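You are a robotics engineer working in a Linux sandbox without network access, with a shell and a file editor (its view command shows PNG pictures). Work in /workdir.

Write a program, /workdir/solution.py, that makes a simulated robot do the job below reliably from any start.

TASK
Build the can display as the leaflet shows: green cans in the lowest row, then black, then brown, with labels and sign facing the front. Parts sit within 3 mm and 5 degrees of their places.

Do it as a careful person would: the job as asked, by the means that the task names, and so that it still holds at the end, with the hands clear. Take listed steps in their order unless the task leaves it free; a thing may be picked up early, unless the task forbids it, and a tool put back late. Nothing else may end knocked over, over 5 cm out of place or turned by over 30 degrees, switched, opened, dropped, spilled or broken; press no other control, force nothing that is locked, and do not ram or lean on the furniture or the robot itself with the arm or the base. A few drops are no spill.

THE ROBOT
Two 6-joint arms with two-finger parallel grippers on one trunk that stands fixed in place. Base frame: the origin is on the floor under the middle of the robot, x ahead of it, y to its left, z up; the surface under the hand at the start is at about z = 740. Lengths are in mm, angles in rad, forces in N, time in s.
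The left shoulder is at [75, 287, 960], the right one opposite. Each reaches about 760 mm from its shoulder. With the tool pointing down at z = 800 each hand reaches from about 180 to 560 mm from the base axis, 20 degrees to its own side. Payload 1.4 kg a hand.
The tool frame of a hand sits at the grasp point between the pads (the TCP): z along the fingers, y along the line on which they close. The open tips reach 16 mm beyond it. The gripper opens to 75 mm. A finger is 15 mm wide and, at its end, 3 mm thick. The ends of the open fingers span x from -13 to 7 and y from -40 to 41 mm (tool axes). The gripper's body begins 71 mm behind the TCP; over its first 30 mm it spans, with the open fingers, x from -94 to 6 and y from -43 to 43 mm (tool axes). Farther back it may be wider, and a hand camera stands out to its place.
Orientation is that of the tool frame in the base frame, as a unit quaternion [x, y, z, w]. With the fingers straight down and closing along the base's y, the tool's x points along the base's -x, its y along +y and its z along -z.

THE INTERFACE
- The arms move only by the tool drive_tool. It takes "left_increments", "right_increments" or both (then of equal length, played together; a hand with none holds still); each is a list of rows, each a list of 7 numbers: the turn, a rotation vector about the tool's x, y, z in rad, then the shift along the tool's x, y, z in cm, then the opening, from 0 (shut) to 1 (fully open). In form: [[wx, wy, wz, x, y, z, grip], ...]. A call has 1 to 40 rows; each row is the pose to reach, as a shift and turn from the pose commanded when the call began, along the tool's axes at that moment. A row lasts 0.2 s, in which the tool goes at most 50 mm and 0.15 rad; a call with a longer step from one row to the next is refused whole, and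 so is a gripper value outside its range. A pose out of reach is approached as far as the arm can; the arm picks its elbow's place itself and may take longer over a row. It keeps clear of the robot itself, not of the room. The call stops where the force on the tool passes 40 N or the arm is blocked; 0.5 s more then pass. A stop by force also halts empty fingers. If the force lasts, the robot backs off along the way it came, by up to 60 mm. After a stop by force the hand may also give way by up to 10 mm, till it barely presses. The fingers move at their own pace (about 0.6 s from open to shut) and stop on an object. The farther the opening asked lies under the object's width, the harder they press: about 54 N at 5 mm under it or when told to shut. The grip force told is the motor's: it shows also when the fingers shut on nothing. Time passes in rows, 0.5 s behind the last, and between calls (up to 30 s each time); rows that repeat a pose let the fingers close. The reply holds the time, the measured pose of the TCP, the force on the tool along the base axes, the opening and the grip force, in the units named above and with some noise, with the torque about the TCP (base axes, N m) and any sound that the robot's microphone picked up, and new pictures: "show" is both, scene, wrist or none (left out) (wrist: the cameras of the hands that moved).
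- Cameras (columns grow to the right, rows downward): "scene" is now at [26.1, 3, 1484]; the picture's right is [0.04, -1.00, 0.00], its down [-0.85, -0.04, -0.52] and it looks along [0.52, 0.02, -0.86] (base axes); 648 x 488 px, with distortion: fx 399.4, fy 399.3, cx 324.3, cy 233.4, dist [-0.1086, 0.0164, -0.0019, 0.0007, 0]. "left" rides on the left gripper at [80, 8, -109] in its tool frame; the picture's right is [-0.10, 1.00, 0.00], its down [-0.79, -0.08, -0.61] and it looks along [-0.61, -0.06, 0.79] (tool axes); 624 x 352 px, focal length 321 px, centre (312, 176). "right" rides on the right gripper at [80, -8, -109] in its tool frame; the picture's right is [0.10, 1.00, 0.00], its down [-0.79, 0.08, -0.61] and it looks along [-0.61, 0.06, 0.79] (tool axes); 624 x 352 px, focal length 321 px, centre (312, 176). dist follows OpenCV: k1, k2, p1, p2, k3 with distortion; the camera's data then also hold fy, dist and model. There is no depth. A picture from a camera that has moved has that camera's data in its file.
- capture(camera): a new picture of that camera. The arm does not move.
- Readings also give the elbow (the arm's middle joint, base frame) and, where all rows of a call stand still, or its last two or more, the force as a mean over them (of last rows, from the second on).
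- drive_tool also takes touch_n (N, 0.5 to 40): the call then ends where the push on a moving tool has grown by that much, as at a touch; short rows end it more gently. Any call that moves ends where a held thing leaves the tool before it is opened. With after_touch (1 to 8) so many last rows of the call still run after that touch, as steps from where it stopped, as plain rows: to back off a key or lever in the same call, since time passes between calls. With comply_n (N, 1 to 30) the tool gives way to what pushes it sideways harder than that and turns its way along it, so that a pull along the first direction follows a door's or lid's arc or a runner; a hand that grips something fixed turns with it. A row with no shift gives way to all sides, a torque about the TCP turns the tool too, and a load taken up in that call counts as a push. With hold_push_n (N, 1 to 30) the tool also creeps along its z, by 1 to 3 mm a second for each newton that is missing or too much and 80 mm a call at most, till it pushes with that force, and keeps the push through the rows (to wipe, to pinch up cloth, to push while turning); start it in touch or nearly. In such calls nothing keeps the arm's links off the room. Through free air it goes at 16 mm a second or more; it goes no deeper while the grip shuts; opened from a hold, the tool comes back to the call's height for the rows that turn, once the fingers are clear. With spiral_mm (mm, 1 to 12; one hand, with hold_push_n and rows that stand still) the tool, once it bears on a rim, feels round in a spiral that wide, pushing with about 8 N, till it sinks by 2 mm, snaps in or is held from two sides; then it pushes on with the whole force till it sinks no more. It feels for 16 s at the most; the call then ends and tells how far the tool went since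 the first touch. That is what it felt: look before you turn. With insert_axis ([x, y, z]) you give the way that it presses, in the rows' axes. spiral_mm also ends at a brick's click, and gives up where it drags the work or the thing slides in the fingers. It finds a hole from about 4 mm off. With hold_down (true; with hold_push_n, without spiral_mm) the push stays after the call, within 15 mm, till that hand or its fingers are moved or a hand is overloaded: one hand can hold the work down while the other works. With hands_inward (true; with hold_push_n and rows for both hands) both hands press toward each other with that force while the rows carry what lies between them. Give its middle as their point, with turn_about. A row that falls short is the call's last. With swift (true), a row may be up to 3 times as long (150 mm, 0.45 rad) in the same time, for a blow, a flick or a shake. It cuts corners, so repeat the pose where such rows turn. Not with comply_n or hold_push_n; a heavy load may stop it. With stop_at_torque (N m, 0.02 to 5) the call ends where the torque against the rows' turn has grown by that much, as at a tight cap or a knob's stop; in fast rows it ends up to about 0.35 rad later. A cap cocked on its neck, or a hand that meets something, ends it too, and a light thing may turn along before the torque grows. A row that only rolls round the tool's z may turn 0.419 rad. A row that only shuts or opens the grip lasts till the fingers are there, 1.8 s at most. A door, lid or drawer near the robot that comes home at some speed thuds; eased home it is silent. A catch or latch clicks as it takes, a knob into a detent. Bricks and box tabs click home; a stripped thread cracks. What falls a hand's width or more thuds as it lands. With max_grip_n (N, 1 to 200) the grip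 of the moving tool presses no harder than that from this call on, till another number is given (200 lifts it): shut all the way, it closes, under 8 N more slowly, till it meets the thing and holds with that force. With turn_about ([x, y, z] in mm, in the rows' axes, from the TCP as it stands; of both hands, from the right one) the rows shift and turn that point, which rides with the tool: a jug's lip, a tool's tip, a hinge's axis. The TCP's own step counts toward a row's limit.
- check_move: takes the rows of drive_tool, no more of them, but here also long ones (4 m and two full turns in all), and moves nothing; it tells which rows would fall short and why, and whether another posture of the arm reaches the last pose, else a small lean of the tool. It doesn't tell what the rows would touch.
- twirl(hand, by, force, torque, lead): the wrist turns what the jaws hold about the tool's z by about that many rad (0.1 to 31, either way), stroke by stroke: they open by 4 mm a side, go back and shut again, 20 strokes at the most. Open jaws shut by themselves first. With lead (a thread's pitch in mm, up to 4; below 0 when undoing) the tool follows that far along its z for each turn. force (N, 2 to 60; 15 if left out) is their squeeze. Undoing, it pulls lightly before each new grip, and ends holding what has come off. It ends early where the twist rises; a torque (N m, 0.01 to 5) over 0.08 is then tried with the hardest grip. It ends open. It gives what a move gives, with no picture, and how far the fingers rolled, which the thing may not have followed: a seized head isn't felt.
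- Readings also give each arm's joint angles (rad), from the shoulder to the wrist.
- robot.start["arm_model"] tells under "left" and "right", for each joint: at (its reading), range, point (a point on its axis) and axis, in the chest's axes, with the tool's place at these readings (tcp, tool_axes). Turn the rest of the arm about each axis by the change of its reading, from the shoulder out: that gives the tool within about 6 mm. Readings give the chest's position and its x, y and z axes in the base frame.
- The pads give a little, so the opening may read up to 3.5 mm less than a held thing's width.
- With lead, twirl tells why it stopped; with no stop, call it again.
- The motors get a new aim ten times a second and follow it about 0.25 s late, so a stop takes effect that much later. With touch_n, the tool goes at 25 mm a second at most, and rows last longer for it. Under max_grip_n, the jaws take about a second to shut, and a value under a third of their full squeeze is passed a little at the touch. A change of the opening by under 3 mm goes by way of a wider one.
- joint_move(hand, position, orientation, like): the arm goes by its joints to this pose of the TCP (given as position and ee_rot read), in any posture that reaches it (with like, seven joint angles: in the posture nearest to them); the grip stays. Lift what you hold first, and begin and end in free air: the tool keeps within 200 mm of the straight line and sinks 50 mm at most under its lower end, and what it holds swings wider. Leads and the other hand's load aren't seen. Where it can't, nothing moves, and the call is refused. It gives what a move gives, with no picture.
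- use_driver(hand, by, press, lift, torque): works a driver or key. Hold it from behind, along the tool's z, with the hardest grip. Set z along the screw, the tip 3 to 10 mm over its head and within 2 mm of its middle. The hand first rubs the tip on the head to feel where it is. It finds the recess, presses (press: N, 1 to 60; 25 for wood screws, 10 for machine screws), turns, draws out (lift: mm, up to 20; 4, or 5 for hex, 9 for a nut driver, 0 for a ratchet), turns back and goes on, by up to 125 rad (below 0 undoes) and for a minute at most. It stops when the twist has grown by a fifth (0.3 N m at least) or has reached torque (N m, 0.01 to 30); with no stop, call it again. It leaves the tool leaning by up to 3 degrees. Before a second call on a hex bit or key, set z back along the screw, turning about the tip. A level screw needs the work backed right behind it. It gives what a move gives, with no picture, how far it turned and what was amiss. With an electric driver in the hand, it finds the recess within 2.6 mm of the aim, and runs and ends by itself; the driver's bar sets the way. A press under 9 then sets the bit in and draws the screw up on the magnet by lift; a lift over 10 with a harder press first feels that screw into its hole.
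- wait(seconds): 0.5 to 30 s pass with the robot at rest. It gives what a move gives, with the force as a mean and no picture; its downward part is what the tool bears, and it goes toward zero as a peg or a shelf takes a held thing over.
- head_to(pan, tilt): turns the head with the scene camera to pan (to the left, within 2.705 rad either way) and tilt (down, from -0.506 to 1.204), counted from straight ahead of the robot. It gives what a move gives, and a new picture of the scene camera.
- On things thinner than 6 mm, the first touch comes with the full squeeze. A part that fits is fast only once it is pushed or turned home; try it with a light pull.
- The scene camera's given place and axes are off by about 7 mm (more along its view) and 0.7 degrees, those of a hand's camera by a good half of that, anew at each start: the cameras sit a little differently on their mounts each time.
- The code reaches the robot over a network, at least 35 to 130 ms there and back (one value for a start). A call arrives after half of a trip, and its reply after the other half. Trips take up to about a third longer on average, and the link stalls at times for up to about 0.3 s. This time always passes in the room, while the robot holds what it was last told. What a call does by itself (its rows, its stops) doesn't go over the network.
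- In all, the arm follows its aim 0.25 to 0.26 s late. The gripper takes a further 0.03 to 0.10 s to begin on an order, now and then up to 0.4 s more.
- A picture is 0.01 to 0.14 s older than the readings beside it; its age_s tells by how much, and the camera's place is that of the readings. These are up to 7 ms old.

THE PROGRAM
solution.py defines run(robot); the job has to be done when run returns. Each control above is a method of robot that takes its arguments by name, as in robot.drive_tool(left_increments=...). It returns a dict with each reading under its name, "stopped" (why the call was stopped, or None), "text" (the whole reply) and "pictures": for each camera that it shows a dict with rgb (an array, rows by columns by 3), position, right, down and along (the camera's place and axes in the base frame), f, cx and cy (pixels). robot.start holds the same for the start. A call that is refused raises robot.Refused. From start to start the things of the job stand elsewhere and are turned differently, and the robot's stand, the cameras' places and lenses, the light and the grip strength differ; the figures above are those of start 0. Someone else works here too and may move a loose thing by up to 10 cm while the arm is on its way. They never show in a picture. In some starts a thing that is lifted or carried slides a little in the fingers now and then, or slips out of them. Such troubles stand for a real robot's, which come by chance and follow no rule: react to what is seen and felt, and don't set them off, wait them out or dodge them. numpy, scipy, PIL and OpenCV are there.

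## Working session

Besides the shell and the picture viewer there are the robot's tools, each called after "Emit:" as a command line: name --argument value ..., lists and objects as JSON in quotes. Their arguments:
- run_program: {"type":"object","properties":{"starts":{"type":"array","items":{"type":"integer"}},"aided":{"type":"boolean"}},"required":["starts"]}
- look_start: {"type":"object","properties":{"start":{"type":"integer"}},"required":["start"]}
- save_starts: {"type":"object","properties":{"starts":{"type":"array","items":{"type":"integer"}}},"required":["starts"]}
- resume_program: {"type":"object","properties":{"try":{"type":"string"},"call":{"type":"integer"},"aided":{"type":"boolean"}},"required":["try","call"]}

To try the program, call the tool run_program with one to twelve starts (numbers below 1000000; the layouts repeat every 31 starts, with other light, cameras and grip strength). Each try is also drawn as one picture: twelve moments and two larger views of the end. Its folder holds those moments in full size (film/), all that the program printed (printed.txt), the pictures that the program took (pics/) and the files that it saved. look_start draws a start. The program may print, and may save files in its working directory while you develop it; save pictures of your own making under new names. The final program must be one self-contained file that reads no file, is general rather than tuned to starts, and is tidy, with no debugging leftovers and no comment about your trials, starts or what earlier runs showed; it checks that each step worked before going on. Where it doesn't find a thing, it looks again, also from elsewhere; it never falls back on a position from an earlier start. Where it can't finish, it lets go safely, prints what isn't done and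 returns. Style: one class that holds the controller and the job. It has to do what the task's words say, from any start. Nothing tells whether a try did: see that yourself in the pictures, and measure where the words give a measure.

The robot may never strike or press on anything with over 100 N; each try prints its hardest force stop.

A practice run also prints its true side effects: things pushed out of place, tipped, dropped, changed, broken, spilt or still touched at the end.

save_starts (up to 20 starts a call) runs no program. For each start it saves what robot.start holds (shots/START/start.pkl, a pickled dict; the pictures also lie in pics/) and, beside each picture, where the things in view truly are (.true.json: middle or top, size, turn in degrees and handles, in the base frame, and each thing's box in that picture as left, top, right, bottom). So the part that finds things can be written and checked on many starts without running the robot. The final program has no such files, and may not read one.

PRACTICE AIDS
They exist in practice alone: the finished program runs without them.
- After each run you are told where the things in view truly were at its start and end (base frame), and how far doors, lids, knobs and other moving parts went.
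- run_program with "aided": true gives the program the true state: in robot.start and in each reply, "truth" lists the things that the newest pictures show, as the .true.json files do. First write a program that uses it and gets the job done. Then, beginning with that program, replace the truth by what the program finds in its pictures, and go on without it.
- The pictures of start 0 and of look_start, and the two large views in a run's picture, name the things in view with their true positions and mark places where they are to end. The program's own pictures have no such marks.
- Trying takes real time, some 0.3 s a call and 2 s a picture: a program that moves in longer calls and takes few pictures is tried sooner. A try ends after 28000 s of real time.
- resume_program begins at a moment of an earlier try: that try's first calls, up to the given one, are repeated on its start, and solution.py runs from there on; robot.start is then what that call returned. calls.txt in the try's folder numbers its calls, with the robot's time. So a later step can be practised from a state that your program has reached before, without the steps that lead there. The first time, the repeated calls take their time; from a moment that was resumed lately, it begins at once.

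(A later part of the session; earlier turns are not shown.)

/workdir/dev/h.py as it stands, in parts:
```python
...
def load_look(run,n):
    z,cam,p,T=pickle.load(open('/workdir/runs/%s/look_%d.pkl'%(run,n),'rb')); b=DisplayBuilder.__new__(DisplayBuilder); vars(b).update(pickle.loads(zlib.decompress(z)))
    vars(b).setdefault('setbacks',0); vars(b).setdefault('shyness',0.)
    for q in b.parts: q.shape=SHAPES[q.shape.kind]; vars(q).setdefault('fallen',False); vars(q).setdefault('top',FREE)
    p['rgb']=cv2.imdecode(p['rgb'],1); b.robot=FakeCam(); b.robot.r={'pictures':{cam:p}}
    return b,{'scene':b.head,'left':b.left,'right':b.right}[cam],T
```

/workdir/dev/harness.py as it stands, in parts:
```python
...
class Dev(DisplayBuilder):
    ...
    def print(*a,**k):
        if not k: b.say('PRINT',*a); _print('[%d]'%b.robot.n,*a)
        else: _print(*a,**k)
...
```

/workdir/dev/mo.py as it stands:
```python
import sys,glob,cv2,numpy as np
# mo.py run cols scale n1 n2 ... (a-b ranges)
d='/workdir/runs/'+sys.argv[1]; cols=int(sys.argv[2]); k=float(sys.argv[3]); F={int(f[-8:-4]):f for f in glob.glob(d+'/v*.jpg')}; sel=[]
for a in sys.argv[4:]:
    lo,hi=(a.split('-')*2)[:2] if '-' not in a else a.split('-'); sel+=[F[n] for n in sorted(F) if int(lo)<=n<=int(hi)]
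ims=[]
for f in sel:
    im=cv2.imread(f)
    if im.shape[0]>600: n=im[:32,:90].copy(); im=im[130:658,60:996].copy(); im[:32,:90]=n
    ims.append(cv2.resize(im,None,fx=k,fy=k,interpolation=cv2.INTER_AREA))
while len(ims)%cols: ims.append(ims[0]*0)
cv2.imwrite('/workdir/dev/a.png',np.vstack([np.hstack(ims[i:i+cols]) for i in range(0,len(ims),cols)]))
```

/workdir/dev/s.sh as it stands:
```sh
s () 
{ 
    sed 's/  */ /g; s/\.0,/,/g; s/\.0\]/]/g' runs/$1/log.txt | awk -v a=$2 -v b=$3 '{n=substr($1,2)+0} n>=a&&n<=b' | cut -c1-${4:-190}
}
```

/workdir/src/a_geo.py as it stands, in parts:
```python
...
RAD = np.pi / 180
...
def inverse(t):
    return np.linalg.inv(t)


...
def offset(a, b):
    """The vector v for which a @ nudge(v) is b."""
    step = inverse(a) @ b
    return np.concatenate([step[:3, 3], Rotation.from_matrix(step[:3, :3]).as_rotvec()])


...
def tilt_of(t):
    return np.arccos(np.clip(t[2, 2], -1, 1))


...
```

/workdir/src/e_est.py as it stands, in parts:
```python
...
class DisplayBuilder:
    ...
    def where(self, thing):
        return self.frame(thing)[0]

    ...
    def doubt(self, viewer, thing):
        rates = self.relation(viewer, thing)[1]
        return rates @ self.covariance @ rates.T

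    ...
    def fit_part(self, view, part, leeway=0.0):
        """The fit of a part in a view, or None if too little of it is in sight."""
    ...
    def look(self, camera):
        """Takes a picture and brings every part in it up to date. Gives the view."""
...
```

Emit:
run_program --starts '[31,44,47,48,58,59,34,39]' --aided true

```text
start 31: the program ran to its end; ended at 1156 s after 606 calls; force stops 0; side effects: none; picture: runs/038_start31/film.png
truly, at the start (base frame, mm): display base middle [480.0, 46.0, 752.0], turned 166.0 degrees; stepped side middle [424.0, -143.0, 835.0], turned -1.0 degrees; stepped side middle [423.0, -188.0, 835.0], turned -1.0 degrees; three-well shelf middle [348.0, 371.0, 746.0], turned -68.0 degrees; slim sweet corn tuna can middle [355.0, -305.0, 768.0], turned -125.0 degrees; slim sweet corn tuna can middle [436.0, -428.0, 768.0], turned -74.0 degrees; slim sweet corn tuna can middle [615.0, -283.0, 768.0], turned -31.0 degrees; three-well shelf middle [487.0, 366.0, 746.0], turned -88.0 degrees; slim hot pepper tuna can middle [318.0, -405.0, 768.0], turned -74.0 degrees; slim hot pepper tuna can middle [632.0, -173.0, 768.0], turned -38.0 degrees; slim hot pepper tuna can middle [684.0, -373.0, 768.0], turned 31.0 degrees; two-well shelf middle [614.0, 355.0, 746.0], turned -70.0 degrees; slim sweet pepper tuna can middle [484.0, -305.0, 768.0], turned -61.0 degrees; slim sweet pepper tuna can middle [553.0, -405.0, 768.0], turned -110.0 degrees; header sign middle [423.0, -233.0, 778.0], turned 179.0 degrees; tuna fillet tin middle [340.0, -530.0, 753.0], turned -87.0 degrees
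truly, at the end (base frame, mm): display base middle [377.0, 12.0, 752.0], turned -90.0 degrees; stepped side middle [378.0, 127.0, 838.0], turned 0.0 degrees; stepped side middle [377.0, -103.0, 838.0], turned 0.0 degrees; three-well shelf middle [303.0, 13.0, 785.0], turned -90.0 degrees; slim sweet corn tuna can middle [303.0, 89.0, 814.0], turned -91.0 degrees; slim sweet corn tuna can middle [304.0, -63.0, 814.0], turned -93.0 degrees; slim sweet corn tuna can middle [304.0, 14.0, 814.0], turned -92.0 degrees; three-well shelf middle [364.0, 12.0, 815.0], turned -90.0 degrees; slim hot pepper tuna can middle [364.0, 13.0, 844.0], turned -92.0 degrees; slim hot pepper tuna can middle [365.0, 87.0, 844.0], turned -90.0 degrees; slim hot pepper tuna can middle [364.0, -62.0, 844.0], turned -90.0 degrees; two-well shelf middle [426.0, 12.0, 845.0], turned -90.0 degrees; slim sweet pepper tuna can middle [427.0, -28.0, 874.0], turned -91.0 degrees; slim sweet pepper tuna can middle [427.0, 52.0, 874.0], turned -91.0 degrees; header sign middle [470.0, 12.0, 932.0], turned -90.0 degrees; tuna fillet tin middle [340.0, -530.0, 753.0], turned -87.0 degrees
[606] The display is built.
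wall 1755 cpu 181 {'head_to': 2, 'drive_tool': 1190, 'capture': 342} calls 606 t 1156.1 placed 14

start 44: the program ran to its end; ended at 1340 s after 682 calls; force stops 0; side effects: none; picture: runs/038_start44/film.png
truly, at the start (base frame, mm): display base middle [412.0, -15.0, 752.0], turned 93.0 degrees; stepped side middle [437.0, -190.0, 835.0], turned 2.0 degrees; stepped side middle [438.0, -235.0, 835.0], turned 2.0 degrees; three-well shelf middle [291.0, 273.0, 746.0], turned -88.0 degrees; slim sweet corn tuna can middle [266.0, -351.0, 768.0], turned -128.0 degrees; slim sweet corn tuna can middle [388.0, -437.0, 768.0], turned -65.0 degrees; slim sweet corn tuna can middle [618.0, -291.0, 768.0], turned -24.0 degrees; three-well shelf middle [426.0, 291.0, 746.0], turned 98.0 degrees; slim hot pepper tuna can middle [266.0, -469.0, 768.0], turned -52.0 degrees; slim hot pepper tuna can middle [524.0, -353.0, 768.0], turned -65.0 degrees; slim hot pepper tuna can middle [669.0, -383.0, 768.0], turned -99.0 degrees; two-well shelf middle [524.0, 299.0, 746.0], turned -90.0 degrees; slim sweet pepper tuna can middle [410.0, -353.0, 768.0], turned -50.0 degrees; slim sweet pepper tuna can middle [496.0, -455.0, 768.0], turned -106.0 degrees; header sign middle [439.0, -280.0, 778.0], turned -178.0 degrees; tuna fillet tin middle [290.0, -580.0, 753.0], turned -87.0 degrees
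truly, at the end (base frame, mm): display base middle [352.0, 4.0, 752.0], turned -87.0 degrees; stepped side middle [346.0, 119.0, 838.0], turned 3.0 degrees; stepped side middle [358.0, -111.0, 838.0], turned 3.0 degrees; three-well shelf middle [276.0, 0.0, 785.0], turned 93.0 degrees; slim sweet corn tuna can middle [280.0, -75.0, 814.0], turned -87.0 degrees; slim sweet corn tuna can middle [273.0, 73.0, 814.0], turned -86.0 degrees; slim sweet corn tuna can middle [277.0, 0.0, 814.0], turned -87.0 degrees; three-well shelf middle [339.0, 3.0, 815.0], turned -87.0 degrees; slim hot pepper tuna can middle [344.0, -71.0, 844.0], turned -87.0 degrees; slim hot pepper tuna can middle [335.0, 79.0, 844.0], turned -88.0 degrees; slim hot pepper tuna can middle [340.0, 4.0, 844.0], turned -87.0 degrees; two-well shelf middle [401.0, 7.0, 845.0], turned 93.0 degrees; slim sweet pepper tuna can middle [397.0, 46.0, 874.0], turned -87.0 degrees; slim sweet pepper tuna can middle [402.0, -34.0, 874.0], turned -88.0 degrees; header sign middle [444.0, 9.0, 932.0], turned -87.0 degrees; tuna fillet tin middle [290.0, -580.0, 753.0], turned -87.0 degrees
[682] The display is built.
wall 1983 cpu 232 {'head_to': 2, 'drive_tool': 1350, 'capture': 360} calls 682 t 1340.0 placed 14

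start 47: the program ran to its end; ended at 1205 s after 612 calls; force stops 1, the hardest at 40 N; side effects: none; picture: runs/038_start47/film.png
truly, at the start (base frame, mm): display base middle [473.0, -17.0, 752.0], turned 176.0 degrees; stepped side middle [497.0, -185.0, 835.0], turned 5.0 degrees; stepped side middle [500.0, -230.0, 835.0], turned 5.0 degrees; three-well shelf middle [323.0, 276.0, 746.0], turned -82.0 degrees; slim sweet corn tuna can middle [330.0, -339.0, 768.0], turned -119.0 degrees; slim sweet corn tuna can middle [438.0, -437.0, 768.0], turned -65.0 degrees; slim sweet corn tuna can middle [669.0, -344.0, 768.0], turned -29.0 degrees; three-well shelf middle [450.0, 316.0, 746.0], turned -94.0 degrees; slim hot pepper tuna can middle [334.0, -435.0, 768.0], turned -74.0 degrees; slim hot pepper tuna can middle [540.0, -350.0, 768.0], turned -48.0 degrees; slim hot pepper tuna can middle [619.0, -449.0, 768.0], turned -92.0 degrees; two-well shelf middle [589.0, 312.0, 746.0], turned -80.0 degrees; slim sweet pepper tuna can middle [443.0, -350.0, 768.0], turned -36.0 degrees; slim sweet pepper tuna can middle [544.0, -450.0, 768.0], turned -100.0 degrees; header sign middle [504.0, -275.0, 778.0], turned -175.0 degrees; tuna fillet tin middle [340.0, -580.0, 753.0], turned -87.0 degrees
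truly, at the end (base frame, mm): display base middle [376.0, -1.0, 752.0], turned -91.0 degrees; stepped side middle [377.0, 114.0, 838.0], turned -1.0 degrees; stepped side middle [375.0, -116.0, 838.0], turned -1.0 degrees; three-well shelf middle [300.0, -1.0, 785.0], turned 89.0 degrees; slim sweet corn tuna can middle [299.0, -2.0, 814.0], turned -91.0 degrees; slim sweet corn tuna can middle [300.0, 73.0, 814.0], turned -89.0 degrees; slim sweet corn tuna can middle [301.0, -75.0, 814.0], turned -91.0 degrees; three-well shelf middle [363.0, 0.0, 815.0], turned -91.0 degrees; slim hot pepper tuna can middle [364.0, 1.0, 844.0], turned -90.0 degrees; slim hot pepper tuna can middle [363.0, 75.0, 844.0], turned -90.0 degrees; slim hot pepper tuna can middle [363.0, -76.0, 844.0], turned -91.0 degrees; two-well shelf middle [425.0, -2.0, 845.0], turned 89.0 degrees; slim sweet pepper tuna can middle [424.0, 37.0, 874.0], turned -91.0 degrees; slim sweet pepper tuna can middle [424.0, -42.0, 874.0], turned -92.0 degrees; header sign middle [468.0, -2.0, 932.0], turned -91.0 degrees; tuna fillet tin middle [340.0, -580.0, 753.0], turned -87.0 degrees
[555] Setback: the right arm stopped: stopped in row 2 (right hand): the force on the tool passed its limit at 40 N (the readings are from after the stop); the commanded pose is now the measured one
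[612] The display is built.
wall 1778 cpu 172 {'head_to': 3, 'drive_tool': 1222, 'capture': 337} calls 612 t 1204.9 placed 14

start 48: the program ran to its end; ended at 1090 s after 583 calls; force stops 0; side effects: none; picture: runs/038_start48/film.png
truly, at the start (base frame, mm): display base middle [503.0, 109.0, 752.0], turned -178.0 degrees; stepped side middle [457.0, -77.0, 835.0], turned 15.0 degrees; stepped side middle [468.0, -120.0, 835.0], turned 15.0 degrees; three-well shelf middle [279.0, 395.0, 746.0], turned -84.0 degrees; slim sweet corn tuna can middle [296.0, -142.0, 768.0], turned -127.0 degrees; slim sweet corn tuna can middle [388.0, -337.0, 768.0], turned -65.0 degrees; slim sweet corn tuna can middle [554.0, -255.0, 768.0], turned -45.0 degrees; three-well shelf middle [288.0, 72.0, 746.0], turned -83.0 degrees; slim hot pepper tuna can middle [282.0, -372.0, 768.0], turned -69.0 degrees; slim hot pepper tuna can middle [471.0, -255.0, 768.0], turned -45.0 degrees; slim hot pepper tuna can middle [571.0, -372.0, 768.0], turned -97.0 degrees; two-well shelf middle [518.0, 358.0, 746.0], turned 171.0 degrees; slim sweet pepper tuna can middle [295.0, -247.0, 768.0], turned -40.0 degrees; slim sweet pepper tuna can middle [480.0, -361.0, 768.0], turned -130.0 degrees; header sign middle [480.0, -164.0, 778.0], turned -165.0 degrees; tuna fillet tin middle [290.0, -480.0, 753.0], turned -87.0 degrees
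truly, at the end (base frame, mm): display base middle [358.0, 82.0, 752.0], turned -90.0 degrees; stepped side middle [358.0, 197.0, 838.0], turned 0.0 degrees; stepped side middle [358.0, -33.0, 838.0], turned 0.0 degrees; three-well shelf middle [282.0, 82.0, 785.0], turned 90.0 degrees; slim sweet corn tuna can middle [282.0, 7.0, 814.0], turned -90.0 degrees; slim sweet corn tuna can middle [282.0, 82.0, 814.0], turned -90.0 degrees; slim sweet corn tuna can middle [283.0, 156.0, 814.0], turned -91.0 degrees; three-well shelf middle [345.0, 82.0, 815.0], turned -90.0 degrees; slim hot pepper tuna can middle [344.0, 8.0, 844.0], turned -91.0 degrees; slim hot pepper tuna can middle [345.0, 157.0, 844.0], turned -90.0 degrees; slim hot pepper tuna can middle [346.0, 83.0, 844.0], turned -90.0 degrees; two-well shelf middle [406.0, 82.0, 845.0], turned 90.0 degrees; slim sweet pepper tuna can middle [406.0, 41.0, 874.0], turned -90.0 degrees; slim sweet pepper tuna can middle [406.0, 123.0, 874.0], turned -91.0 degrees; header sign middle [450.0, 82.0, 932.0], turned -90.0 degrees; tuna fillet tin middle [290.0, -480.0, 753.0], turned -87.0 degrees
[583] The display is built.
wall 1693 cpu 179 {'head_to': 3, 'drive_tool': 1153, 'capture': 324} calls 583 t 1090.5 placed 14

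start 58: the program ran to its end; ended at 1257 s after 673 calls; force stops 0; side effects: none; picture: runs/038_start58/film.png
truly, at the start (base frame, mm): display base middle [362.0, 86.0, 752.0], turned 90.0 degrees; stepped side middle [428.0, -94.0, 835.0], turned -2.0 degrees; stepped side middle [426.0, -139.0, 835.0], turned -2.0 degrees; three-well shelf middle [313.0, 389.0, 746.0], turned -104.0 degrees; slim sweet corn tuna can middle [305.0, -255.0, 768.0], turned -125.0 degrees; slim sweet corn tuna can middle [388.0, -337.0, 768.0], turned -65.0 degrees; slim sweet corn tuna can middle [659.0, -195.0, 768.0], turned -46.0 degrees; three-well shelf middle [430.0, 384.0, 746.0], turned -90.0 degrees; slim hot pepper tuna can middle [259.0, -358.0, 768.0], turned -67.0 degrees; slim hot pepper tuna can middle [471.0, -255.0, 768.0], turned -45.0 degrees; slim hot pepper tuna can middle [650.0, -294.0, 768.0], turned -161.0 degrees; two-well shelf middle [582.0, 373.0, 746.0], turned -110.0 degrees; slim sweet pepper tuna can middle [388.0, -255.0, 768.0], turned -45.0 degrees; slim sweet pepper tuna can middle [471.0, -336.0, 768.0], turned -108.0 degrees; header sign middle [425.0, -184.0, 778.0], turned 178.0 degrees; tuna fillet tin middle [290.0, -480.0, 753.0], turned -87.0 degrees
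truly, at the end (base frame, mm): display base middle [381.0, 65.0, 752.0], turned -90.0 degrees; stepped side middle [381.0, 180.0, 838.0], turned 0.0 degrees; stepped side middle [380.0, -50.0, 838.0], turned 0.0 degrees; three-well shelf middle [306.0, 64.0, 785.0], turned 90.0 degrees; slim sweet corn tuna can middle [307.0, 65.0, 814.0], turned -90.0 degrees; slim sweet corn tuna can middle [306.0, 140.0, 814.0], turned -93.0 degrees; slim sweet corn tuna can middle [306.0, -10.0, 814.0], turned -90.0 degrees; three-well shelf middle [368.0, 65.0, 815.0], turned 90.0 degrees; slim hot pepper tuna can middle [367.0, -11.0, 844.0], turned -91.0 degrees; slim hot pepper tuna can middle [368.0, 141.0, 844.0], turned -90.0 degrees; slim hot pepper tuna can middle [368.0, 66.0, 844.0], turned -91.0 degrees; two-well shelf middle [430.0, 64.0, 845.0], turned 90.0 degrees; slim sweet pepper tuna can middle [430.0, 23.0, 874.0], turned -90.0 degrees; slim sweet pepper tuna can middle [431.0, 104.0, 874.0], turned -91.0 degrees; header sign middle [473.0, 64.0, 932.0], turned -90.0 degrees; tuna fillet tin middle [290.0, -480.0, 753.0], turned -87.0 degrees
[673] The display is built.
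wall 1883 cpu 198 {'head_to': 2, 'drive_tool': 1290, 'capture': 359} calls 673 t 1257.2 placed 14

start 59: the program ran to its end; ended at 1403 s after 749 calls; force stops 0; side effects: none; picture: runs/038_start59/film.png
truly, at the start (base frame, mm): display base middle [565.0, 143.0, 752.0], turned 86.0 degrees; stepped side middle [491.0, -34.0, 835.0], turned -3.0 degrees; stepped side middle [489.0, -79.0, 835.0], turned -3.0 degrees; three-well shelf middle [338.0, 277.0, 746.0], turned 98.0 degrees; slim sweet corn tuna can middle [342.0, -184.0, 768.0], turned -102.0 degrees; slim sweet corn tuna can middle [438.0, -287.0, 768.0], turned -65.0 degrees; slim sweet corn tuna can middle [656.0, -189.0, 768.0], turned -68.0 degrees; three-well shelf middle [434.0, 437.0, 746.0], turned -91.0 degrees; slim hot pepper tuna can middle [337.0, -298.0, 768.0], turned -65.0 degrees; slim hot pepper tuna can middle [536.0, -198.0, 768.0], turned -40.0 degrees; slim hot pepper tuna can middle [679.0, -294.0, 768.0], turned -155.0 degrees; two-well shelf middle [651.0, 445.0, 746.0], turned -105.0 degrees; slim sweet pepper tuna can middle [436.0, -198.0, 768.0], turned -47.0 degrees; slim sweet pepper tuna can middle [584.0, -303.0, 768.0], turned -130.0 degrees; header sign middle [486.0, -124.0, 778.0], turned 177.0 degrees; tuna fillet tin middle [340.0, -430.0, 753.0], turned -87.0 degrees
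truly, at the end (base frame, mm): display base middle [375.0, 130.0, 752.0], turned -91.0 degrees; stepped side middle [377.0, 246.0, 838.0], turned -1.0 degrees; stepped side middle [374.0, 16.0, 838.0], turned -1.0 degrees; three-well shelf middle [363.0, 130.0, 815.0], turned 89.0 degrees; slim sweet corn tuna can middle [301.0, 207.0, 814.0], turned -92.0 degrees; slim sweet corn tuna can middle [299.0, 55.0, 814.0], turned -91.0 degrees; slim sweet corn tuna can middle [300.0, 130.0, 814.0], turned -91.0 degrees; three-well shelf middle [300.0, 131.0, 785.0], turned 89.0 degrees; slim hot pepper tuna can middle [363.0, 54.0, 844.0], turned -90.0 degrees; slim hot pepper tuna can middle [365.0, 206.0, 844.0], turned -92.0 degrees; slim hot pepper tuna can middle [362.0, 131.0, 844.0], turned -92.0 degrees; two-well shelf middle [424.0, 130.0, 845.0], turned 89.0 degrees; slim sweet pepper tuna can middle [424.0, 171.0, 874.0], turned -91.0 degrees; slim sweet pepper tuna can middle [423.0, 89.0, 874.0], turned -91.0 degrees; header sign middle [468.0, 129.0, 932.0], turned -91.0 degrees; tuna fillet tin middle [340.0, -430.0, 753.0], turned -87.0 degrees
[619] Setback: a can was not as it had been
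[749] The display is built.
wall 2130 cpu 247 {'head_to': 2, 'drive_tool': 1454, 'capture': 393} calls 749 t 1402.3 placed 14

start 34: the program ran to its end; ended at 1454 s after 743 calls; force stops 0; side effects: none; picture: runs/038_start34/film.png
truly, at the start (base frame, mm): display base middle [373.0, 124.0, 752.0], turned 175.0 degrees; stepped side middle [435.0, -40.0, 835.0], turned 0.0 degrees; stepped side middle [435.0, -85.0, 835.0], turned 0.0 degrees; three-well shelf middle [286.0, 426.0, 746.0], turned -96.0 degrees; slim sweet corn tuna can middle [300.0, -203.0, 768.0], turned -105.0 degrees; slim sweet corn tuna can middle [395.0, -281.0, 768.0], turned -91.0 degrees; slim sweet corn tuna can middle [615.0, -192.0, 768.0], turned -22.0 degrees; three-well shelf middle [452.0, 439.0, 746.0], turned -66.0 degrees; slim hot pepper tuna can middle [287.0, -322.0, 768.0], turned -136.0 degrees; slim hot pepper tuna can middle [511.0, -200.0, 768.0], turned -68.0 degrees; slim hot pepper tuna can middle [616.0, -285.0, 768.0], turned -116.0 degrees; two-well shelf middle [616.0, 225.0, 746.0], turned -82.0 degrees; slim sweet pepper tuna can middle [422.0, -201.0, 768.0], turned -40.0 degrees; slim sweet pepper tuna can middle [485.0, -291.0, 768.0], turned -151.0 degrees; header sign middle [435.0, -130.0, 778.0], turned -180.0 degrees; tuna fillet tin middle [290.0, -430.0, 753.0], turned -87.0 degrees
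truly, at the end (base frame, mm): display base middle [371.0, 132.0, 752.0], turned -90.0 degrees; stepped side middle [370.0, 248.0, 838.0], turned 0.0 degrees; stepped side middle [371.0, 18.0, 838.0], turned 0.0 degrees; three-well shelf middle [296.0, 132.0, 785.0], turned 90.0 degrees; slim sweet corn tuna can middle [295.0, 207.0, 814.0], turned -92.0 degrees; slim sweet corn tuna can middle [296.0, 132.0, 814.0], turned -91.0 degrees; slim sweet corn tuna can middle [296.0, 57.0, 814.0], turned -90.0 degrees; three-well shelf middle [358.0, 132.0, 815.0], turned -90.0 degrees; slim hot pepper tuna can middle [356.0, 56.0, 844.0], turned -91.0 degrees; slim hot pepper tuna can middle [358.0, 132.0, 844.0], turned -91.0 degrees; slim hot pepper tuna can middle [359.0, 208.0, 844.0], turned -91.0 degrees; two-well shelf middle [420.0, 133.0, 845.0], turned -90.0 degrees; slim sweet pepper tuna can middle [421.0, 174.0, 874.0], turned -90.0 degrees; slim sweet pepper tuna can middle [421.0, 93.0, 874.0], turned -92.0 degrees; header sign middle [463.0, 133.0, 932.0], turned -90.0 degrees; tuna fillet tin middle [290.0, -430.0, 753.0], turned -87.0 degrees
[696] Setback: a can was not where it had been
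[701] Setback: a can was not where it had been
[709] Setback: a can was not where it had been
[743] The display is built.
wall 2221 cpu 248 {'head_to': 3, 'drive_tool': 1508, 'capture': 415} calls 743 t 1454.3 placed 14

start 39: the program ran to its end; ended at 1446 s after 757 calls; force stops 0; side effects: none; picture: runs/038_start39/film.png
truly, at the start (base frame, mm): display base middle [488.0, -13.0, 752.0], turned -6.0 degrees; stepped side middle [483.0, -186.0, 835.0], turned 4.0 degrees; stepped side middle [486.0, -231.0, 835.0], turned 4.0 degrees; three-well shelf middle [336.0, 309.0, 746.0], turned -103.0 degrees; slim sweet corn tuna can middle [342.0, -350.0, 768.0], turned -125.0 degrees; slim sweet corn tuna can middle [440.0, -468.0, 768.0], turned -72.0 degrees; slim sweet corn tuna can middle [604.0, -351.0, 768.0], turned -45.0 degrees; three-well shelf middle [506.0, 302.0, 746.0], turned -102.0 degrees; slim hot pepper tuna can middle [358.0, -454.0, 768.0], turned -82.0 degrees; slim hot pepper tuna can middle [521.0, -355.0, 768.0], turned -45.0 degrees; slim hot pepper tuna can middle [661.0, -436.0, 768.0], turned -115.0 degrees; two-well shelf middle [702.0, 264.0, 746.0], turned -147.0 degrees; slim sweet pepper tuna can middle [433.0, -359.0, 768.0], turned -46.0 degrees; slim sweet pepper tuna can middle [560.0, -455.0, 768.0], turned 161.0 degrees; header sign middle [489.0, -276.0, 778.0], turned -176.0 degrees; tuna fillet tin middle [340.0, -580.0, 753.0], turned -87.0 degrees
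truly, at the end (base frame, mm): display base middle [372.0, 5.0, 752.0], turned -90.0 degrees; stepped side middle [373.0, 120.0, 838.0], turned 0.0 degrees; stepped side middle [372.0, -110.0, 838.0], turned 0.0 degrees; three-well shelf middle [360.0, 6.0, 815.0], turned 90.0 degrees; slim sweet corn tuna can middle [297.0, 79.0, 814.0], turned -90.0 degrees; slim sweet corn tuna can middle [298.0, -72.0, 814.0], turned -92.0 degrees; slim sweet corn tuna can middle [297.0, 4.0, 814.0], turned -90.0 degrees; three-well shelf middle [298.0, 4.0, 785.0], turned 90.0 degrees; slim hot pepper tuna can middle [360.0, 7.0, 844.0], turned -90.0 degrees; slim hot pepper tuna can middle [359.0, 80.0, 844.0], turned -90.0 degrees; slim hot pepper tuna can middle [359.0, -69.0, 844.0], turned -88.0 degrees; two-well shelf middle [421.0, 4.0, 845.0], turned 90.0 degrees; slim sweet pepper tuna can middle [421.0, 45.0, 874.0], turned -91.0 degrees; slim sweet pepper tuna can middle [420.0, -36.0, 874.0], turned -91.0 degrees; header sign middle [465.0, 5.0, 932.0], turned -90.0 degrees; tuna fillet tin middle [340.0, -580.0, 753.0], turned -87.0 degrees
[38] Setback: the left arm stopped: stopped in row 13 (left hand): the held thing left the tool; the commanded pose is now the measured one
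[39] Setback: a part slipped out of the left hand
[218] Setback: the left arm stopped: stopped in row 10 (left hand): the held thing left the tool; the commanded pose is now the measured one
[219] Setback: a part slipped out of the left hand
[757] The display is built.
wall 2300 cpu 220 {'head_to': 3, 'drive_tool': 1619, 'capture': 411} calls 757 t 1445.9 placed 14
```

```bash
cd /workdir; . dev/s.sh; s 038_start47 540 568 200; echo; s 038_start34 688 722 200; echo; s 038_start59 608 630 200; python3 dev/mo.py 038_start34 3 0.55 694-716
```

```text
[541 1053s] lined 0 [-0.2 -0.1 0. ] [-1.1 0.6 1.2] [302, 1, 829] -90.0 10 z[797, 861]
[543 1060s] look left 9 seen;
[544 1060s] miss can8 1.8 0.5 0.1 [ 0.8 -1.7 0.2] [-0.7 -0.1 0.1] [300, -2, 814] -92.0 0 z[786, 842]
[544 1060s] work True (0.8 -1.6 0.2|-1 -0 0) [300, -2, 814] -92.0 0 z[786, 842]
[546 1065s] let go can8 est [296.3 -2.2 786.2] yaw -91.1 tilt 0.7 TRUE [299, -2, 814] -91.0 0 z[786, 842]
[548 1065s] miss can8 1.6 2.1 0.1 [ 0.1 -1.6 1.1] [-0.2 2.1 0.1] [299, -2, 814] -91.0 0 z[786, 842]
[548 1065s] STEP green can 3 of the lowest row
[549 1065s] look scene 7 seen; side5*0.36/1.00/0 shor3*0.31/1.00/0 side4*0.41/1.00/0
[549 1065s] reach right can13 est [ 662.1 -349.4 739.7] yaw -30.0 tilt 0.0 TRUE [669, -344, 768] -29.0 0 z[740, 796] grasp 255 [ 0. 0. 46.] tilt 30
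[555 1086s] TEXT stops so far: 1, the hardest at 40 N | stopped in row 2 (right hand): the force on the tool passed its limit at 40 N (the readings are from after the stop); the commanded pose is now 
[555 1086s] PRINT Setback: the right arm stopped: stopped in row 2 (right hand): the force on the tool passed its limit at 40 N (the readings are from after the stop); the commanded pose is now the me
[556 1086s] look scene 14 seen;
[556 1086s] shunt can13 [ 498.8 -396.1] -69 tilt 0
[556 1086s] reach right can13 est [ 662. -349.4 739.7] yaw -28.9 tilt 0.0 TRUE [669, -344, 768] -29.0 0 z[740, 796] grasp 9 [ 0. 0. 38.] tilt 30
[557 1093s] TEXT stops so far: 1, the hardest at 40 N
[559 1096s] TEXT stops so far: 1, the hardest at 40 N
[561 1098s] TEXT stops so far: 1, the hardest at 40 N
[562 1102s] TEXT stops so far: 1, the hardest at 40 N
[563 1104s] TEXT stops so far: 1, the hardest at 40 N
[563 1104s] shut 51.5 off [-14.5 3.3 -11.6] [-0.5 -2.3 0. ]
[564 1106s] TEXT stops so far: 1, the hardest at 40 N
[566 1110s] TEXT stops so far: 1, the hardest at 40 N
[568 1113s] TEXT stops so far: 1, the hardest at 40 N

[694 1342s] locate can9 [406.8 93.8 847.6]
[696 1349s] located can9 est [412.8 86.2 848.2] yaw -94.7 tilt 4.4 TRUE [421, 94, 874] -96.0 0 z[846, 902] top 10025.74
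[696 1349s] PRINT Setback: a can was not where it had been
[697 1349s] reach right can9 est [413. 86.2 848.2] yaw -94.8 tilt 4.4 TRUE [421, 94, 874] -96.0 0 z[846, 902] grasp 64 [ 0. 0. 38.] tilt 40
[699 1358s] locate can9 [412.9 86.2 848.2]
[701 1364s] located can9 est [413. 86.2 848.2] yaw -94.8 tilt 4.4 TRUE [421, 94, 874] -96.0 0 z[846, 902] top 10025.78
[701 1364s] PRINT Setback: a can was not where it had been
[704 1371s] reach left can9 est [413.2 86.6 848. ] yaw -97.9 tilt 4.4 TRUE [421, 94, 874] -96.0 0 z[846, 902] grasp 70 [ 0. 0. 38.] tilt 40
[707 1376s] locate can9 [413.2 86.6 848. ]
[709 1380s] located can9 est [413.3 86.6 848. ] yaw -97.9 tilt 4.4 TRUE [421, 94, 874] -96.0 0 z[846, 902] top 10026.57
[709 1380s] PRINT Setback: a can was not where it had been
[710 1380s] reach right can9 est [413.3 86.5 848. ] yaw -97.9 tilt 4.4 TRUE [421, 94, 874] -96.0 0 z[846, 902] grasp 64 [ 0. 0. 38.] tilt 40
[719 1401s] shut 52.1 off [-2.4 -1.5 4.5] [ 0. -0.2 0.5]
[721 1403s] insert brown can 2 of the top row

[610 1107s] miss can9 0.7 0.4 0.1 [-0.7 -0.1 0.4] [0. 0.1 0.1] [301, 207, 814] -92.0 0 z[786, 842]
[610 1107s] work True (-0.7 -0.0 0.3|0 0 0) [301, 207, 814] -92.0 0 z[786, 842]
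[612 1112s] let go can9 est [294. 212.9 786.4] yaw -90.5 tilt 0.1 TRUE [301, 207, 814] -92.0 0 z[786, 842]
[614 1112s] miss can9 0.7 0.9 0.0 [-0.6 -0.1 0.5] [ 0.3 -0.6 0. ] [301, 207, 814] -92.0 0 z[786, 842]
[614 1112s] STEP green can 2 of the lowest row
[615 1112s] look scene 11 seen; can13*0.16/1.00/4
[615 1112s] reach right can8 est [ 431.7 -282.2 740.1] yaw -64.9 tilt 0.0 TRUE [438, -287, 768] -65.0 0 z[740, 796] grasp 56 [ 0. 0. 38.] tilt 20
[619 1124s] look right 2 seen; can8*0.05/0.02/0
[619 1124s] PRINT Setback: a can was not as it had been
[620 1124s] reach right can13 est [ 649.8 -184.8 739.8] yaw -68.6 tilt 0.0 TRUE [656, -189, 768] -68.0 0 z[740, 796] grasp 267 [ 0. 0. 46.] tilt 30
[630 1143s] shut 51.4 off [-7.8 -1.6 -3.6] [ 0.2 -1.2 0.1]
```

View /workdir/dev/a.png

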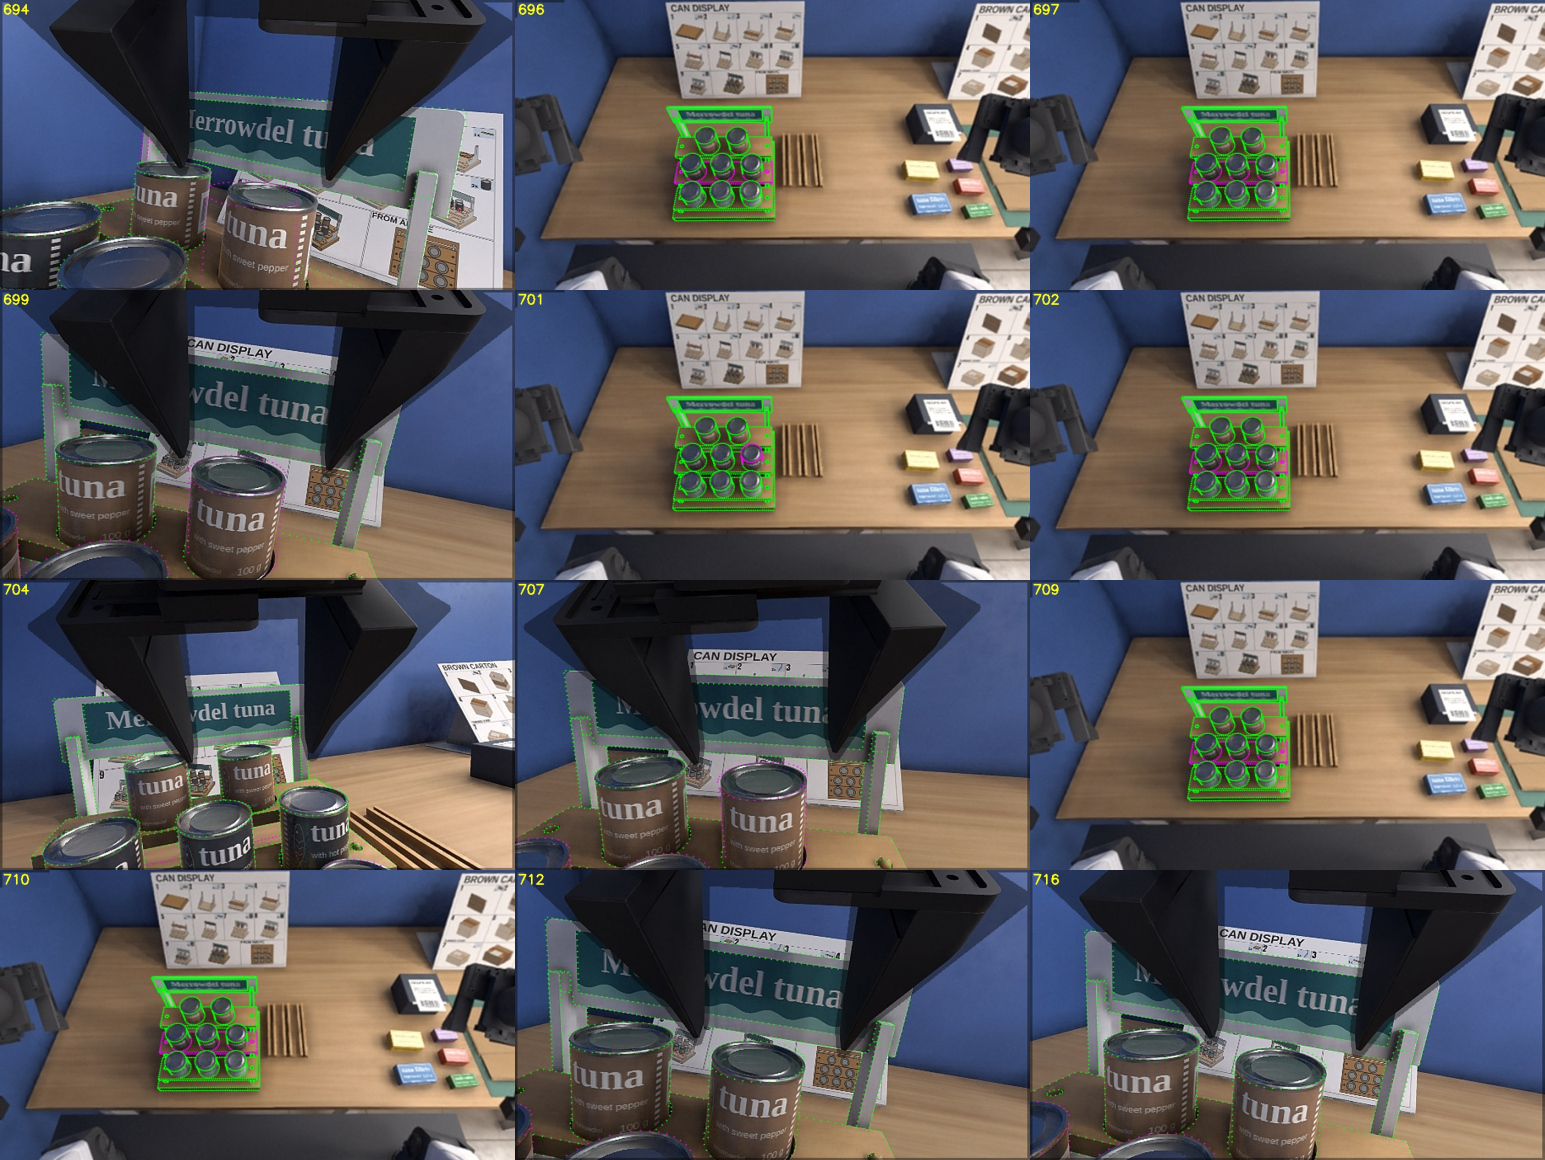

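```bash
cd /workdir; . dev/s.sh; grep -n "can9\|INSPECT" runs/038_start34/log.txt | sed 's/  */ /g' | cut -c1-190 | head -40; sed -n 550,557p runs/038_start47/calls.txt | cut -c1-260; python3 dev/mo.py 038_start47 3 0.55 551-562; for f in runs/038*; do echo $f $(grep "  shut" $f/log.txt | sed 's/.*off \[//; s/\].*//' | awk '{d=sqrt($1*$1+$2*$2+$3*$3); if(d>6) printf "(%s %s %s) ",$1,$2,$3}'); done
```

```text
1:[26 65s] surveyed 15 room 203 610 base0:0.27 sign6:0.30 can7:0.50 can8:0.68 can9:0.32 can10:0.39 can11:0.44 can12:0.28 can13:0.35 can14:0.38 black green brown brown black green green black
129:[380 696s] reach right can9 est [ 481.2 -295.9 740.2] yaw -150.7 tilt 0.0 TRUE [485.0, -291.0, 768.0] -151.0 0 z[740.0, 796.0] grasp 57 [ 0. 0. 38.] tilt 30
131:[388 710s] look right 2 seen; can9*0.86/0.03/1
136:[399 734s] miss can9 1.2 1.6 1.0 [ 0.5 -1.1 1.5] [-0.2 0. 1. ] [418.0, 92.0, 874.0] -90.0 1 z[846.0, 903.0]
138:[401 739s] let go can9 est [412.6 87.7 847.3] yaw -88.9 tilt 0.3 TRUE [419.0, 92.0, 874.0] -90.0 0 z[846.0, 902.0]
139:[403 739s] miss can9 1.5 1.2 0.2 [-0.1 -1.5 0.3] [-1.6 1.1 -0.2] [419.0, 92.0, 874.0] -90.0 0 z[846.0, 902.0]
231:[666 1274s] INSPECT
234:[671 1291s] miss can9 1.4 1.7 6.9 [-1.4 0.2 1.1] [-1.2 0.1 -6.9] [421.0, 94.0, 874.0] -96.0 0 z[846.0, 902.0]
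241:[676 1305s] miss can9 1.7 0.9 5.9 [-1.2 1.2 0.5] [ 0.4 0.5 -5.9] [421.0, 94.0, 874.0] -96.0 0 z[846.0, 902.0]
242:[681 1317s] miss can9 1.9 0.9 5.9 [-1.3 1.4 0.5] [ 0.8 -0.3 -5.9] [421.0, 94.0, 874.0] -96.0 0 z[846.0, 902.0]
243:[686 1331s] miss can9 1.8 0.2 6.0 [-1. 1.5 0.2] [-0.2 -0.1 -6. ] [421.0, 94.0, 874.0] -96.0 0 z[846.0, 902.0]
244:[686 1331s] INSPECTED False
247:[687 1331s] reach right can9 est [410.3 95.5 844.6] yaw -95.1 tilt 4.3 TRUE [421.0, 94.0, 874.0] -96.0 0 z[846.0, 902.0] grasp 77 [ 0. 0. 38.] tilt 50
248:[694 1342s] locate can9 [406.8 93.8 847.6]
249:[696 1349s] located can9 est [412.8 86.2 848.2] yaw -94.7 tilt 4.4 TRUE [421.0, 94.0, 874.0] -96.0 0 z[846.0, 902.0] top 10025.74
251:[697 1349s] reach right can9 est [413. 86.2 848.2] yaw -94.8 tilt 4.4 TRUE [421.0, 94.0, 874.0] -96.0 0 z[846.0, 902.0] grasp 64 [ 0. 0. 38.] tilt 40
252:[699 1358s] locate can9 [412.9 86.2 848.2]
253:[701 1364s] located can9 est [413. 86.2 848.2] yaw -94.8 tilt 4.4 TRUE [421.0, 94.0, 874.0] -96.0 0 z[846.0, 902.0] top 10025.78
255:[704 1371s] reach left can9 est [413.2 86.6 848. ] yaw -97.9 tilt 4.4 TRUE [421.0, 94.0, 874.0] -96.0 0 z[846.0, 902.0] grasp 70 [ 0. 0. 38.] tilt 40
256:[707 1376s] locate can9 [413.2 86.6 848. ]
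257:[709 1380s] located can9 est [413.3 86.6 848. ] yaw -97.9 tilt 4.4 TRUE [421.0, 94.0, 874.0] -96.0 0 z[846.0, 902.0] top 10026.57
259:[710 1380s] reach right can9 est [413.3 86.5 848. ] yaw -97.9 tilt 4.4 TRUE [421.0, 94.0, 874.0] -96.0 0 z[846.0, 902.0] grasp 64 [ 0. 0. 38.] tilt 40
266:[733 1425s] miss can9 1.4 2.2 0.2 [0.1 1.4 2.1] [ 0.1 -0.3 -0.2] [422.0, 92.0, 875.0] -92.0 2 z[846.0, 903.0]
268:[735 1430s] let go can9 est [415. 88.7 847.7] yaw -90.1 tilt 0.4 TRUE [421.0, 93.0, 874.0] -92.0 0 z[846.0, 902.0]
269:[737 1430s] miss can9 2.0 1.3 1.7 [-1. 1.7 0.5] [-1.2 1.2 -1.7] [421.0, 93.0, 874.0] -92.0 0 z[846.0, 902.0]
270:[737 1430s] INSPECT
273:[742 1448s] miss can9 1.8 1.4 2.0 [-0.5 1.7 0.9] [-1. 0.4 -2. ] [421.0, 93.0, 874.0] -92.0 0 z[846.0, 902.0]
280:[742 1448s] INSPECTED True
550 1072.9 s drive_tool
551 1074.4 s drive_tool
552 1082.4 s drive_tool
553 1082.5 s capture
554 1085.0 s drive_tool
555 1086.0 s drive_tool
556 1086.1 s capture
557 1093.4 s drive_tool
runs/038_start31
runs/038_start34
runs/038_start39 (-6.1 -2.4 -1.7) (3.6 -1. 9.4) (-3.9 -2. -8.1)
runs/038_start44
runs/038_start47 (-14.5 3.3 -11.6)
runs/038_start48
runs/038_start58
runs/038_start59 (7.1 -6.6 4.7) (-7.8 -1.6 -3.6)
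```

View /workdir/dev/a.png

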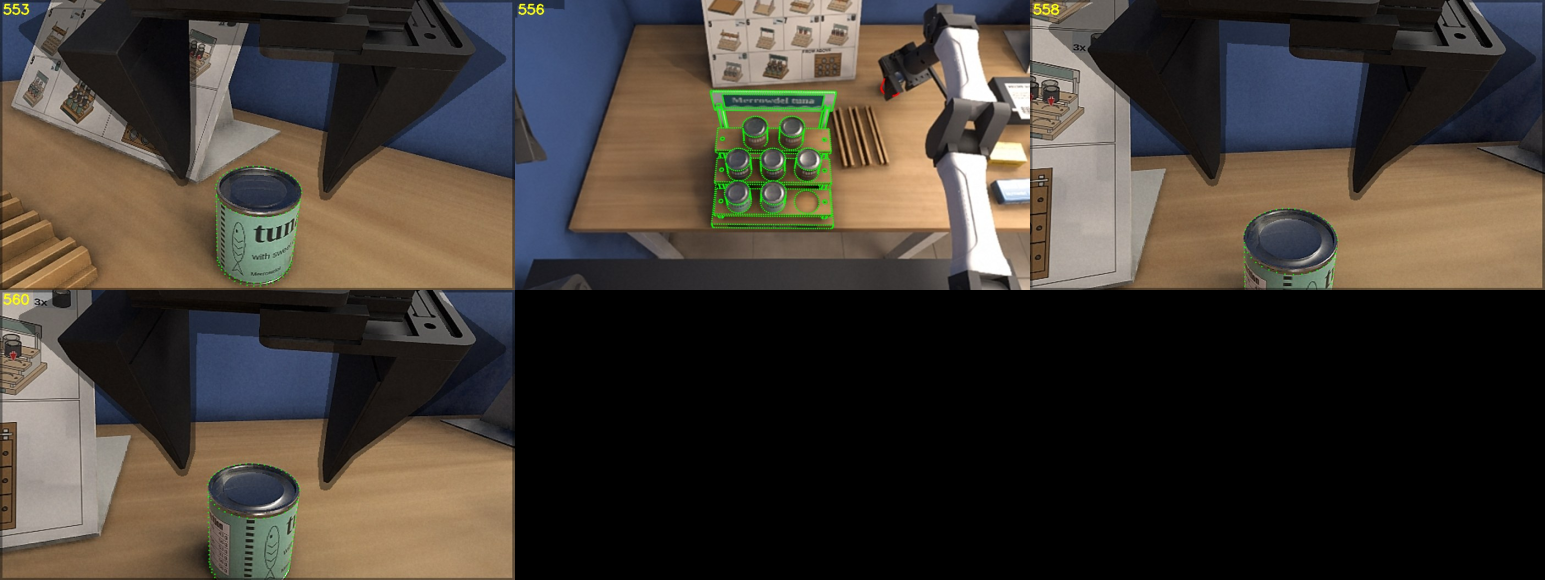

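```bash
cd /workdir; cat > /tmp/t.py <<'E'
exec(open('/workdir/dev/h.py').read())
for n in (687,694,699,707,712):
    b,c,T=load_look('038_start34',n); p=b.parts[9]; print(n,np.sqrt(np.diag(b.doubt(b.base,p)))*[1,1,1,57,57,57])
    v=b.look(c); f=b.fit_part(v,p); print('  ',9 in v.seen,f.count,'%.2f %.2f %.1f'%(f.share,f.lead,f.surprise), offset(inverse(b.where(v))@b.where(p),f.pose)*[1,1,1,57,57,57],'tilt %.1f'%(tilt_of(b.where(v)@f.pose)/RAD))
E
OMP_NUM_THREADS=1 python3 /tmp/t.py; cat dev/wk.sh; for f in runs/038*; do echo $f: $(grep -E "insert|work (True|False)" $f/log.txt | awk '/insert/{printf " %s",substr($4,1,2) substr($5,1,2) ":"} /work True/{printf "T"} /work False/{printf "f"}') drags $(grep -c " drag " $f/log.txt) shunts $(grep -c " shunt" $f/log.txt); done; sed -n '/^def match/,/^def candidates/p' src/d_vision.py
```

```text
687 [4.01 4.03 4.01 3.99 3.98 4.9 ]
   True 32 0.50 1.00 0.0 [ 0.03 -0.05 -0.02  0.2  -0.02 -0.04] tilt 4.5
694 [0.43 0.63 0.28 0.26 0.28 4.48]
   False 60 0.41 1.00 0.9 [-0.03  0.04 -0.19 -0.18 -0.07 -0.06] tilt 4.4
699 [0.54 0.66 0.34 0.25 0.26 5.11]
   False 71 0.55 0.02 5.4 [-0.87 -0.47 -0.7  -0.12 -0.03 -0.52] tilt 4.4
707 [0.3  0.45 0.26 0.21 0.2  5.08]
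   False 69 0.49 1.00 0.2 [-0.06  0.01 -0.04 -0.04  0.1  -0.39] tilt 4.3
712 [0.27 0.4  0.26 0.21 0.19 5.08]
   True 69 0.51 1.00 0.2 [-0.1   0.07 -0.09  0.01  0.06  0.13] tilt 4.3
#!/bin/bash
# wk.sh RUN : one line per insertion
cd /workdir; for d in runs/$1*; do echo -n "== $d"; grep -h " insert\| work \|PRINT\|TEXT\| again\| let go\| shunt\| drag " $d/log.txt | sed 's/  */ /g' | awk '/ insert /{printf "\n%s %s %s %s:",$1,$4,$5,$6; next} / again/{printf " |"; next} / shunt/{printf "\n%s shunt %s",$1,$4; next} / drag /{printf "\n%s drag",$1; next} /PRINT|TEXT/{printf " !%s", substr($0,index($0,$4),60); next} / let go/{next} {match($0,/z\[[0-9]+/); z=substr($0,RSTART+2,RLENGTH-2); n=gsub(/\(/,"("); printf " %s%d/%s",substr($4,1,1),n,z}'; echo; done | cut -c1-${2:-240}
runs/038_start31: lesi:T risi:T losh:T mish:T tosh:T si:T brca:T brca:T blca:T blca:T blca:T grca:T grca:T grca:T drags 4 shunts 3
runs/038_start34: lesi:T risi:T losh:T mish:T tosh:T si:T brca:T brca:T blca:T blca:T blca:ffffT grca:T grca:T grca:T brca:T drags 3 shunts 4
runs/038_start39: lesi:T risi:T losh:T mish: mish:fT tosh:T si:T brca:fT brca:fffffT blca:T blca:T blca:T grca:fT grca:T grca:T drags 2 shunts 3
runs/038_start44: lesi:T risi:T losh:T mish:T tosh:T si:fT brca:T brca:T blca:T blca:T blca:T grca:T grca:T grca:T drags 4 shunts 3
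runs/038_start47: lesi:T risi:T losh:T mish:T tosh:T si:T brca:T brca:T blca:T blca:T blca:T grca:T grca:T grca:T drags 2 shunts 3
runs/038_start48: lesi:T risi:T losh:T mish:T tosh:T si:T brca:T brca:T blca:T blca:T blca:T grca:T grca:T grca:T grca:T drags 2 shunts 2
runs/038_start58: lesi:T risi:T losh:T mish:T tosh:T si:fT brca:T brca:T blca:T blca:T blca:T grca:T grca:T grca:T drags 3 shunts 4
runs/038_start59: lesi:T risi:T losh:T mish:T tosh:T si:fT brca:T brca:T blca:T blca:T blca:T grca:T grca:T grca:T grca:T drags 5 shunts 4
def match(view, edges, expected, covariance, random):
    """The best fit of the edges near the expected pose; 'lead' is its margin over another fit."""
    fits = [refine(view, edges, expected, covariance, guess)
            for guess in rough_guesses(view, edges, expected, covariance, random)]
    for fit in fits:
        fit.merit = fit.share - 0.006 * fit.surprise
    best = max(fits, key=lambda fit: fit.merit)
    pixels, normals, _ = edge_pixels(view, edges, best.pose)
    best.lead = 1.0
    for fit in fits:
        apart = ((project(view, apply(fit.pose, edges[:, 0])) - pixels) * normals).sum(axis=1)
        if np.sqrt(np.mean(apart ** 2)) > 2:
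            best.lead = min(best.lead, best.merit - fit.merit)
    return best


def from_above(view, camera, height, low, high, step):
    """The picture laid out on a level plane: columns go along x, rows along y. Also its mask."""
    to_camera = inverse(camera)
    lens = np.array([[view.focal[0], 0, view.centre[0]], [0, view.focal[1], view.centre[1]], [0, 0, 1]])
    warp = lens @ np.c_[to_camera[:3, :2] * step, apply(to_camera, (*low, height))]
    size = tuple(int(n) for n in (np.asarray(high) - low) / step)
    image, mask = (cv2.warpPerspective(layer, warp, size, flags=cv2.WARP_INVERSE_MAP | cv2.INTER_LINEAR)
                   for layer in (view.image, view.mask))
    depth = warp[2, 0] * np.arange(size[0]) + warp[2, 1] * np.arange(size[1])[:, None] + warp[2, 2]
    return image, cv2.erode(mask * (depth > 25), np.ones((3, 3)))


def candidates(view, camera, shape, floor, low, high, count):
```

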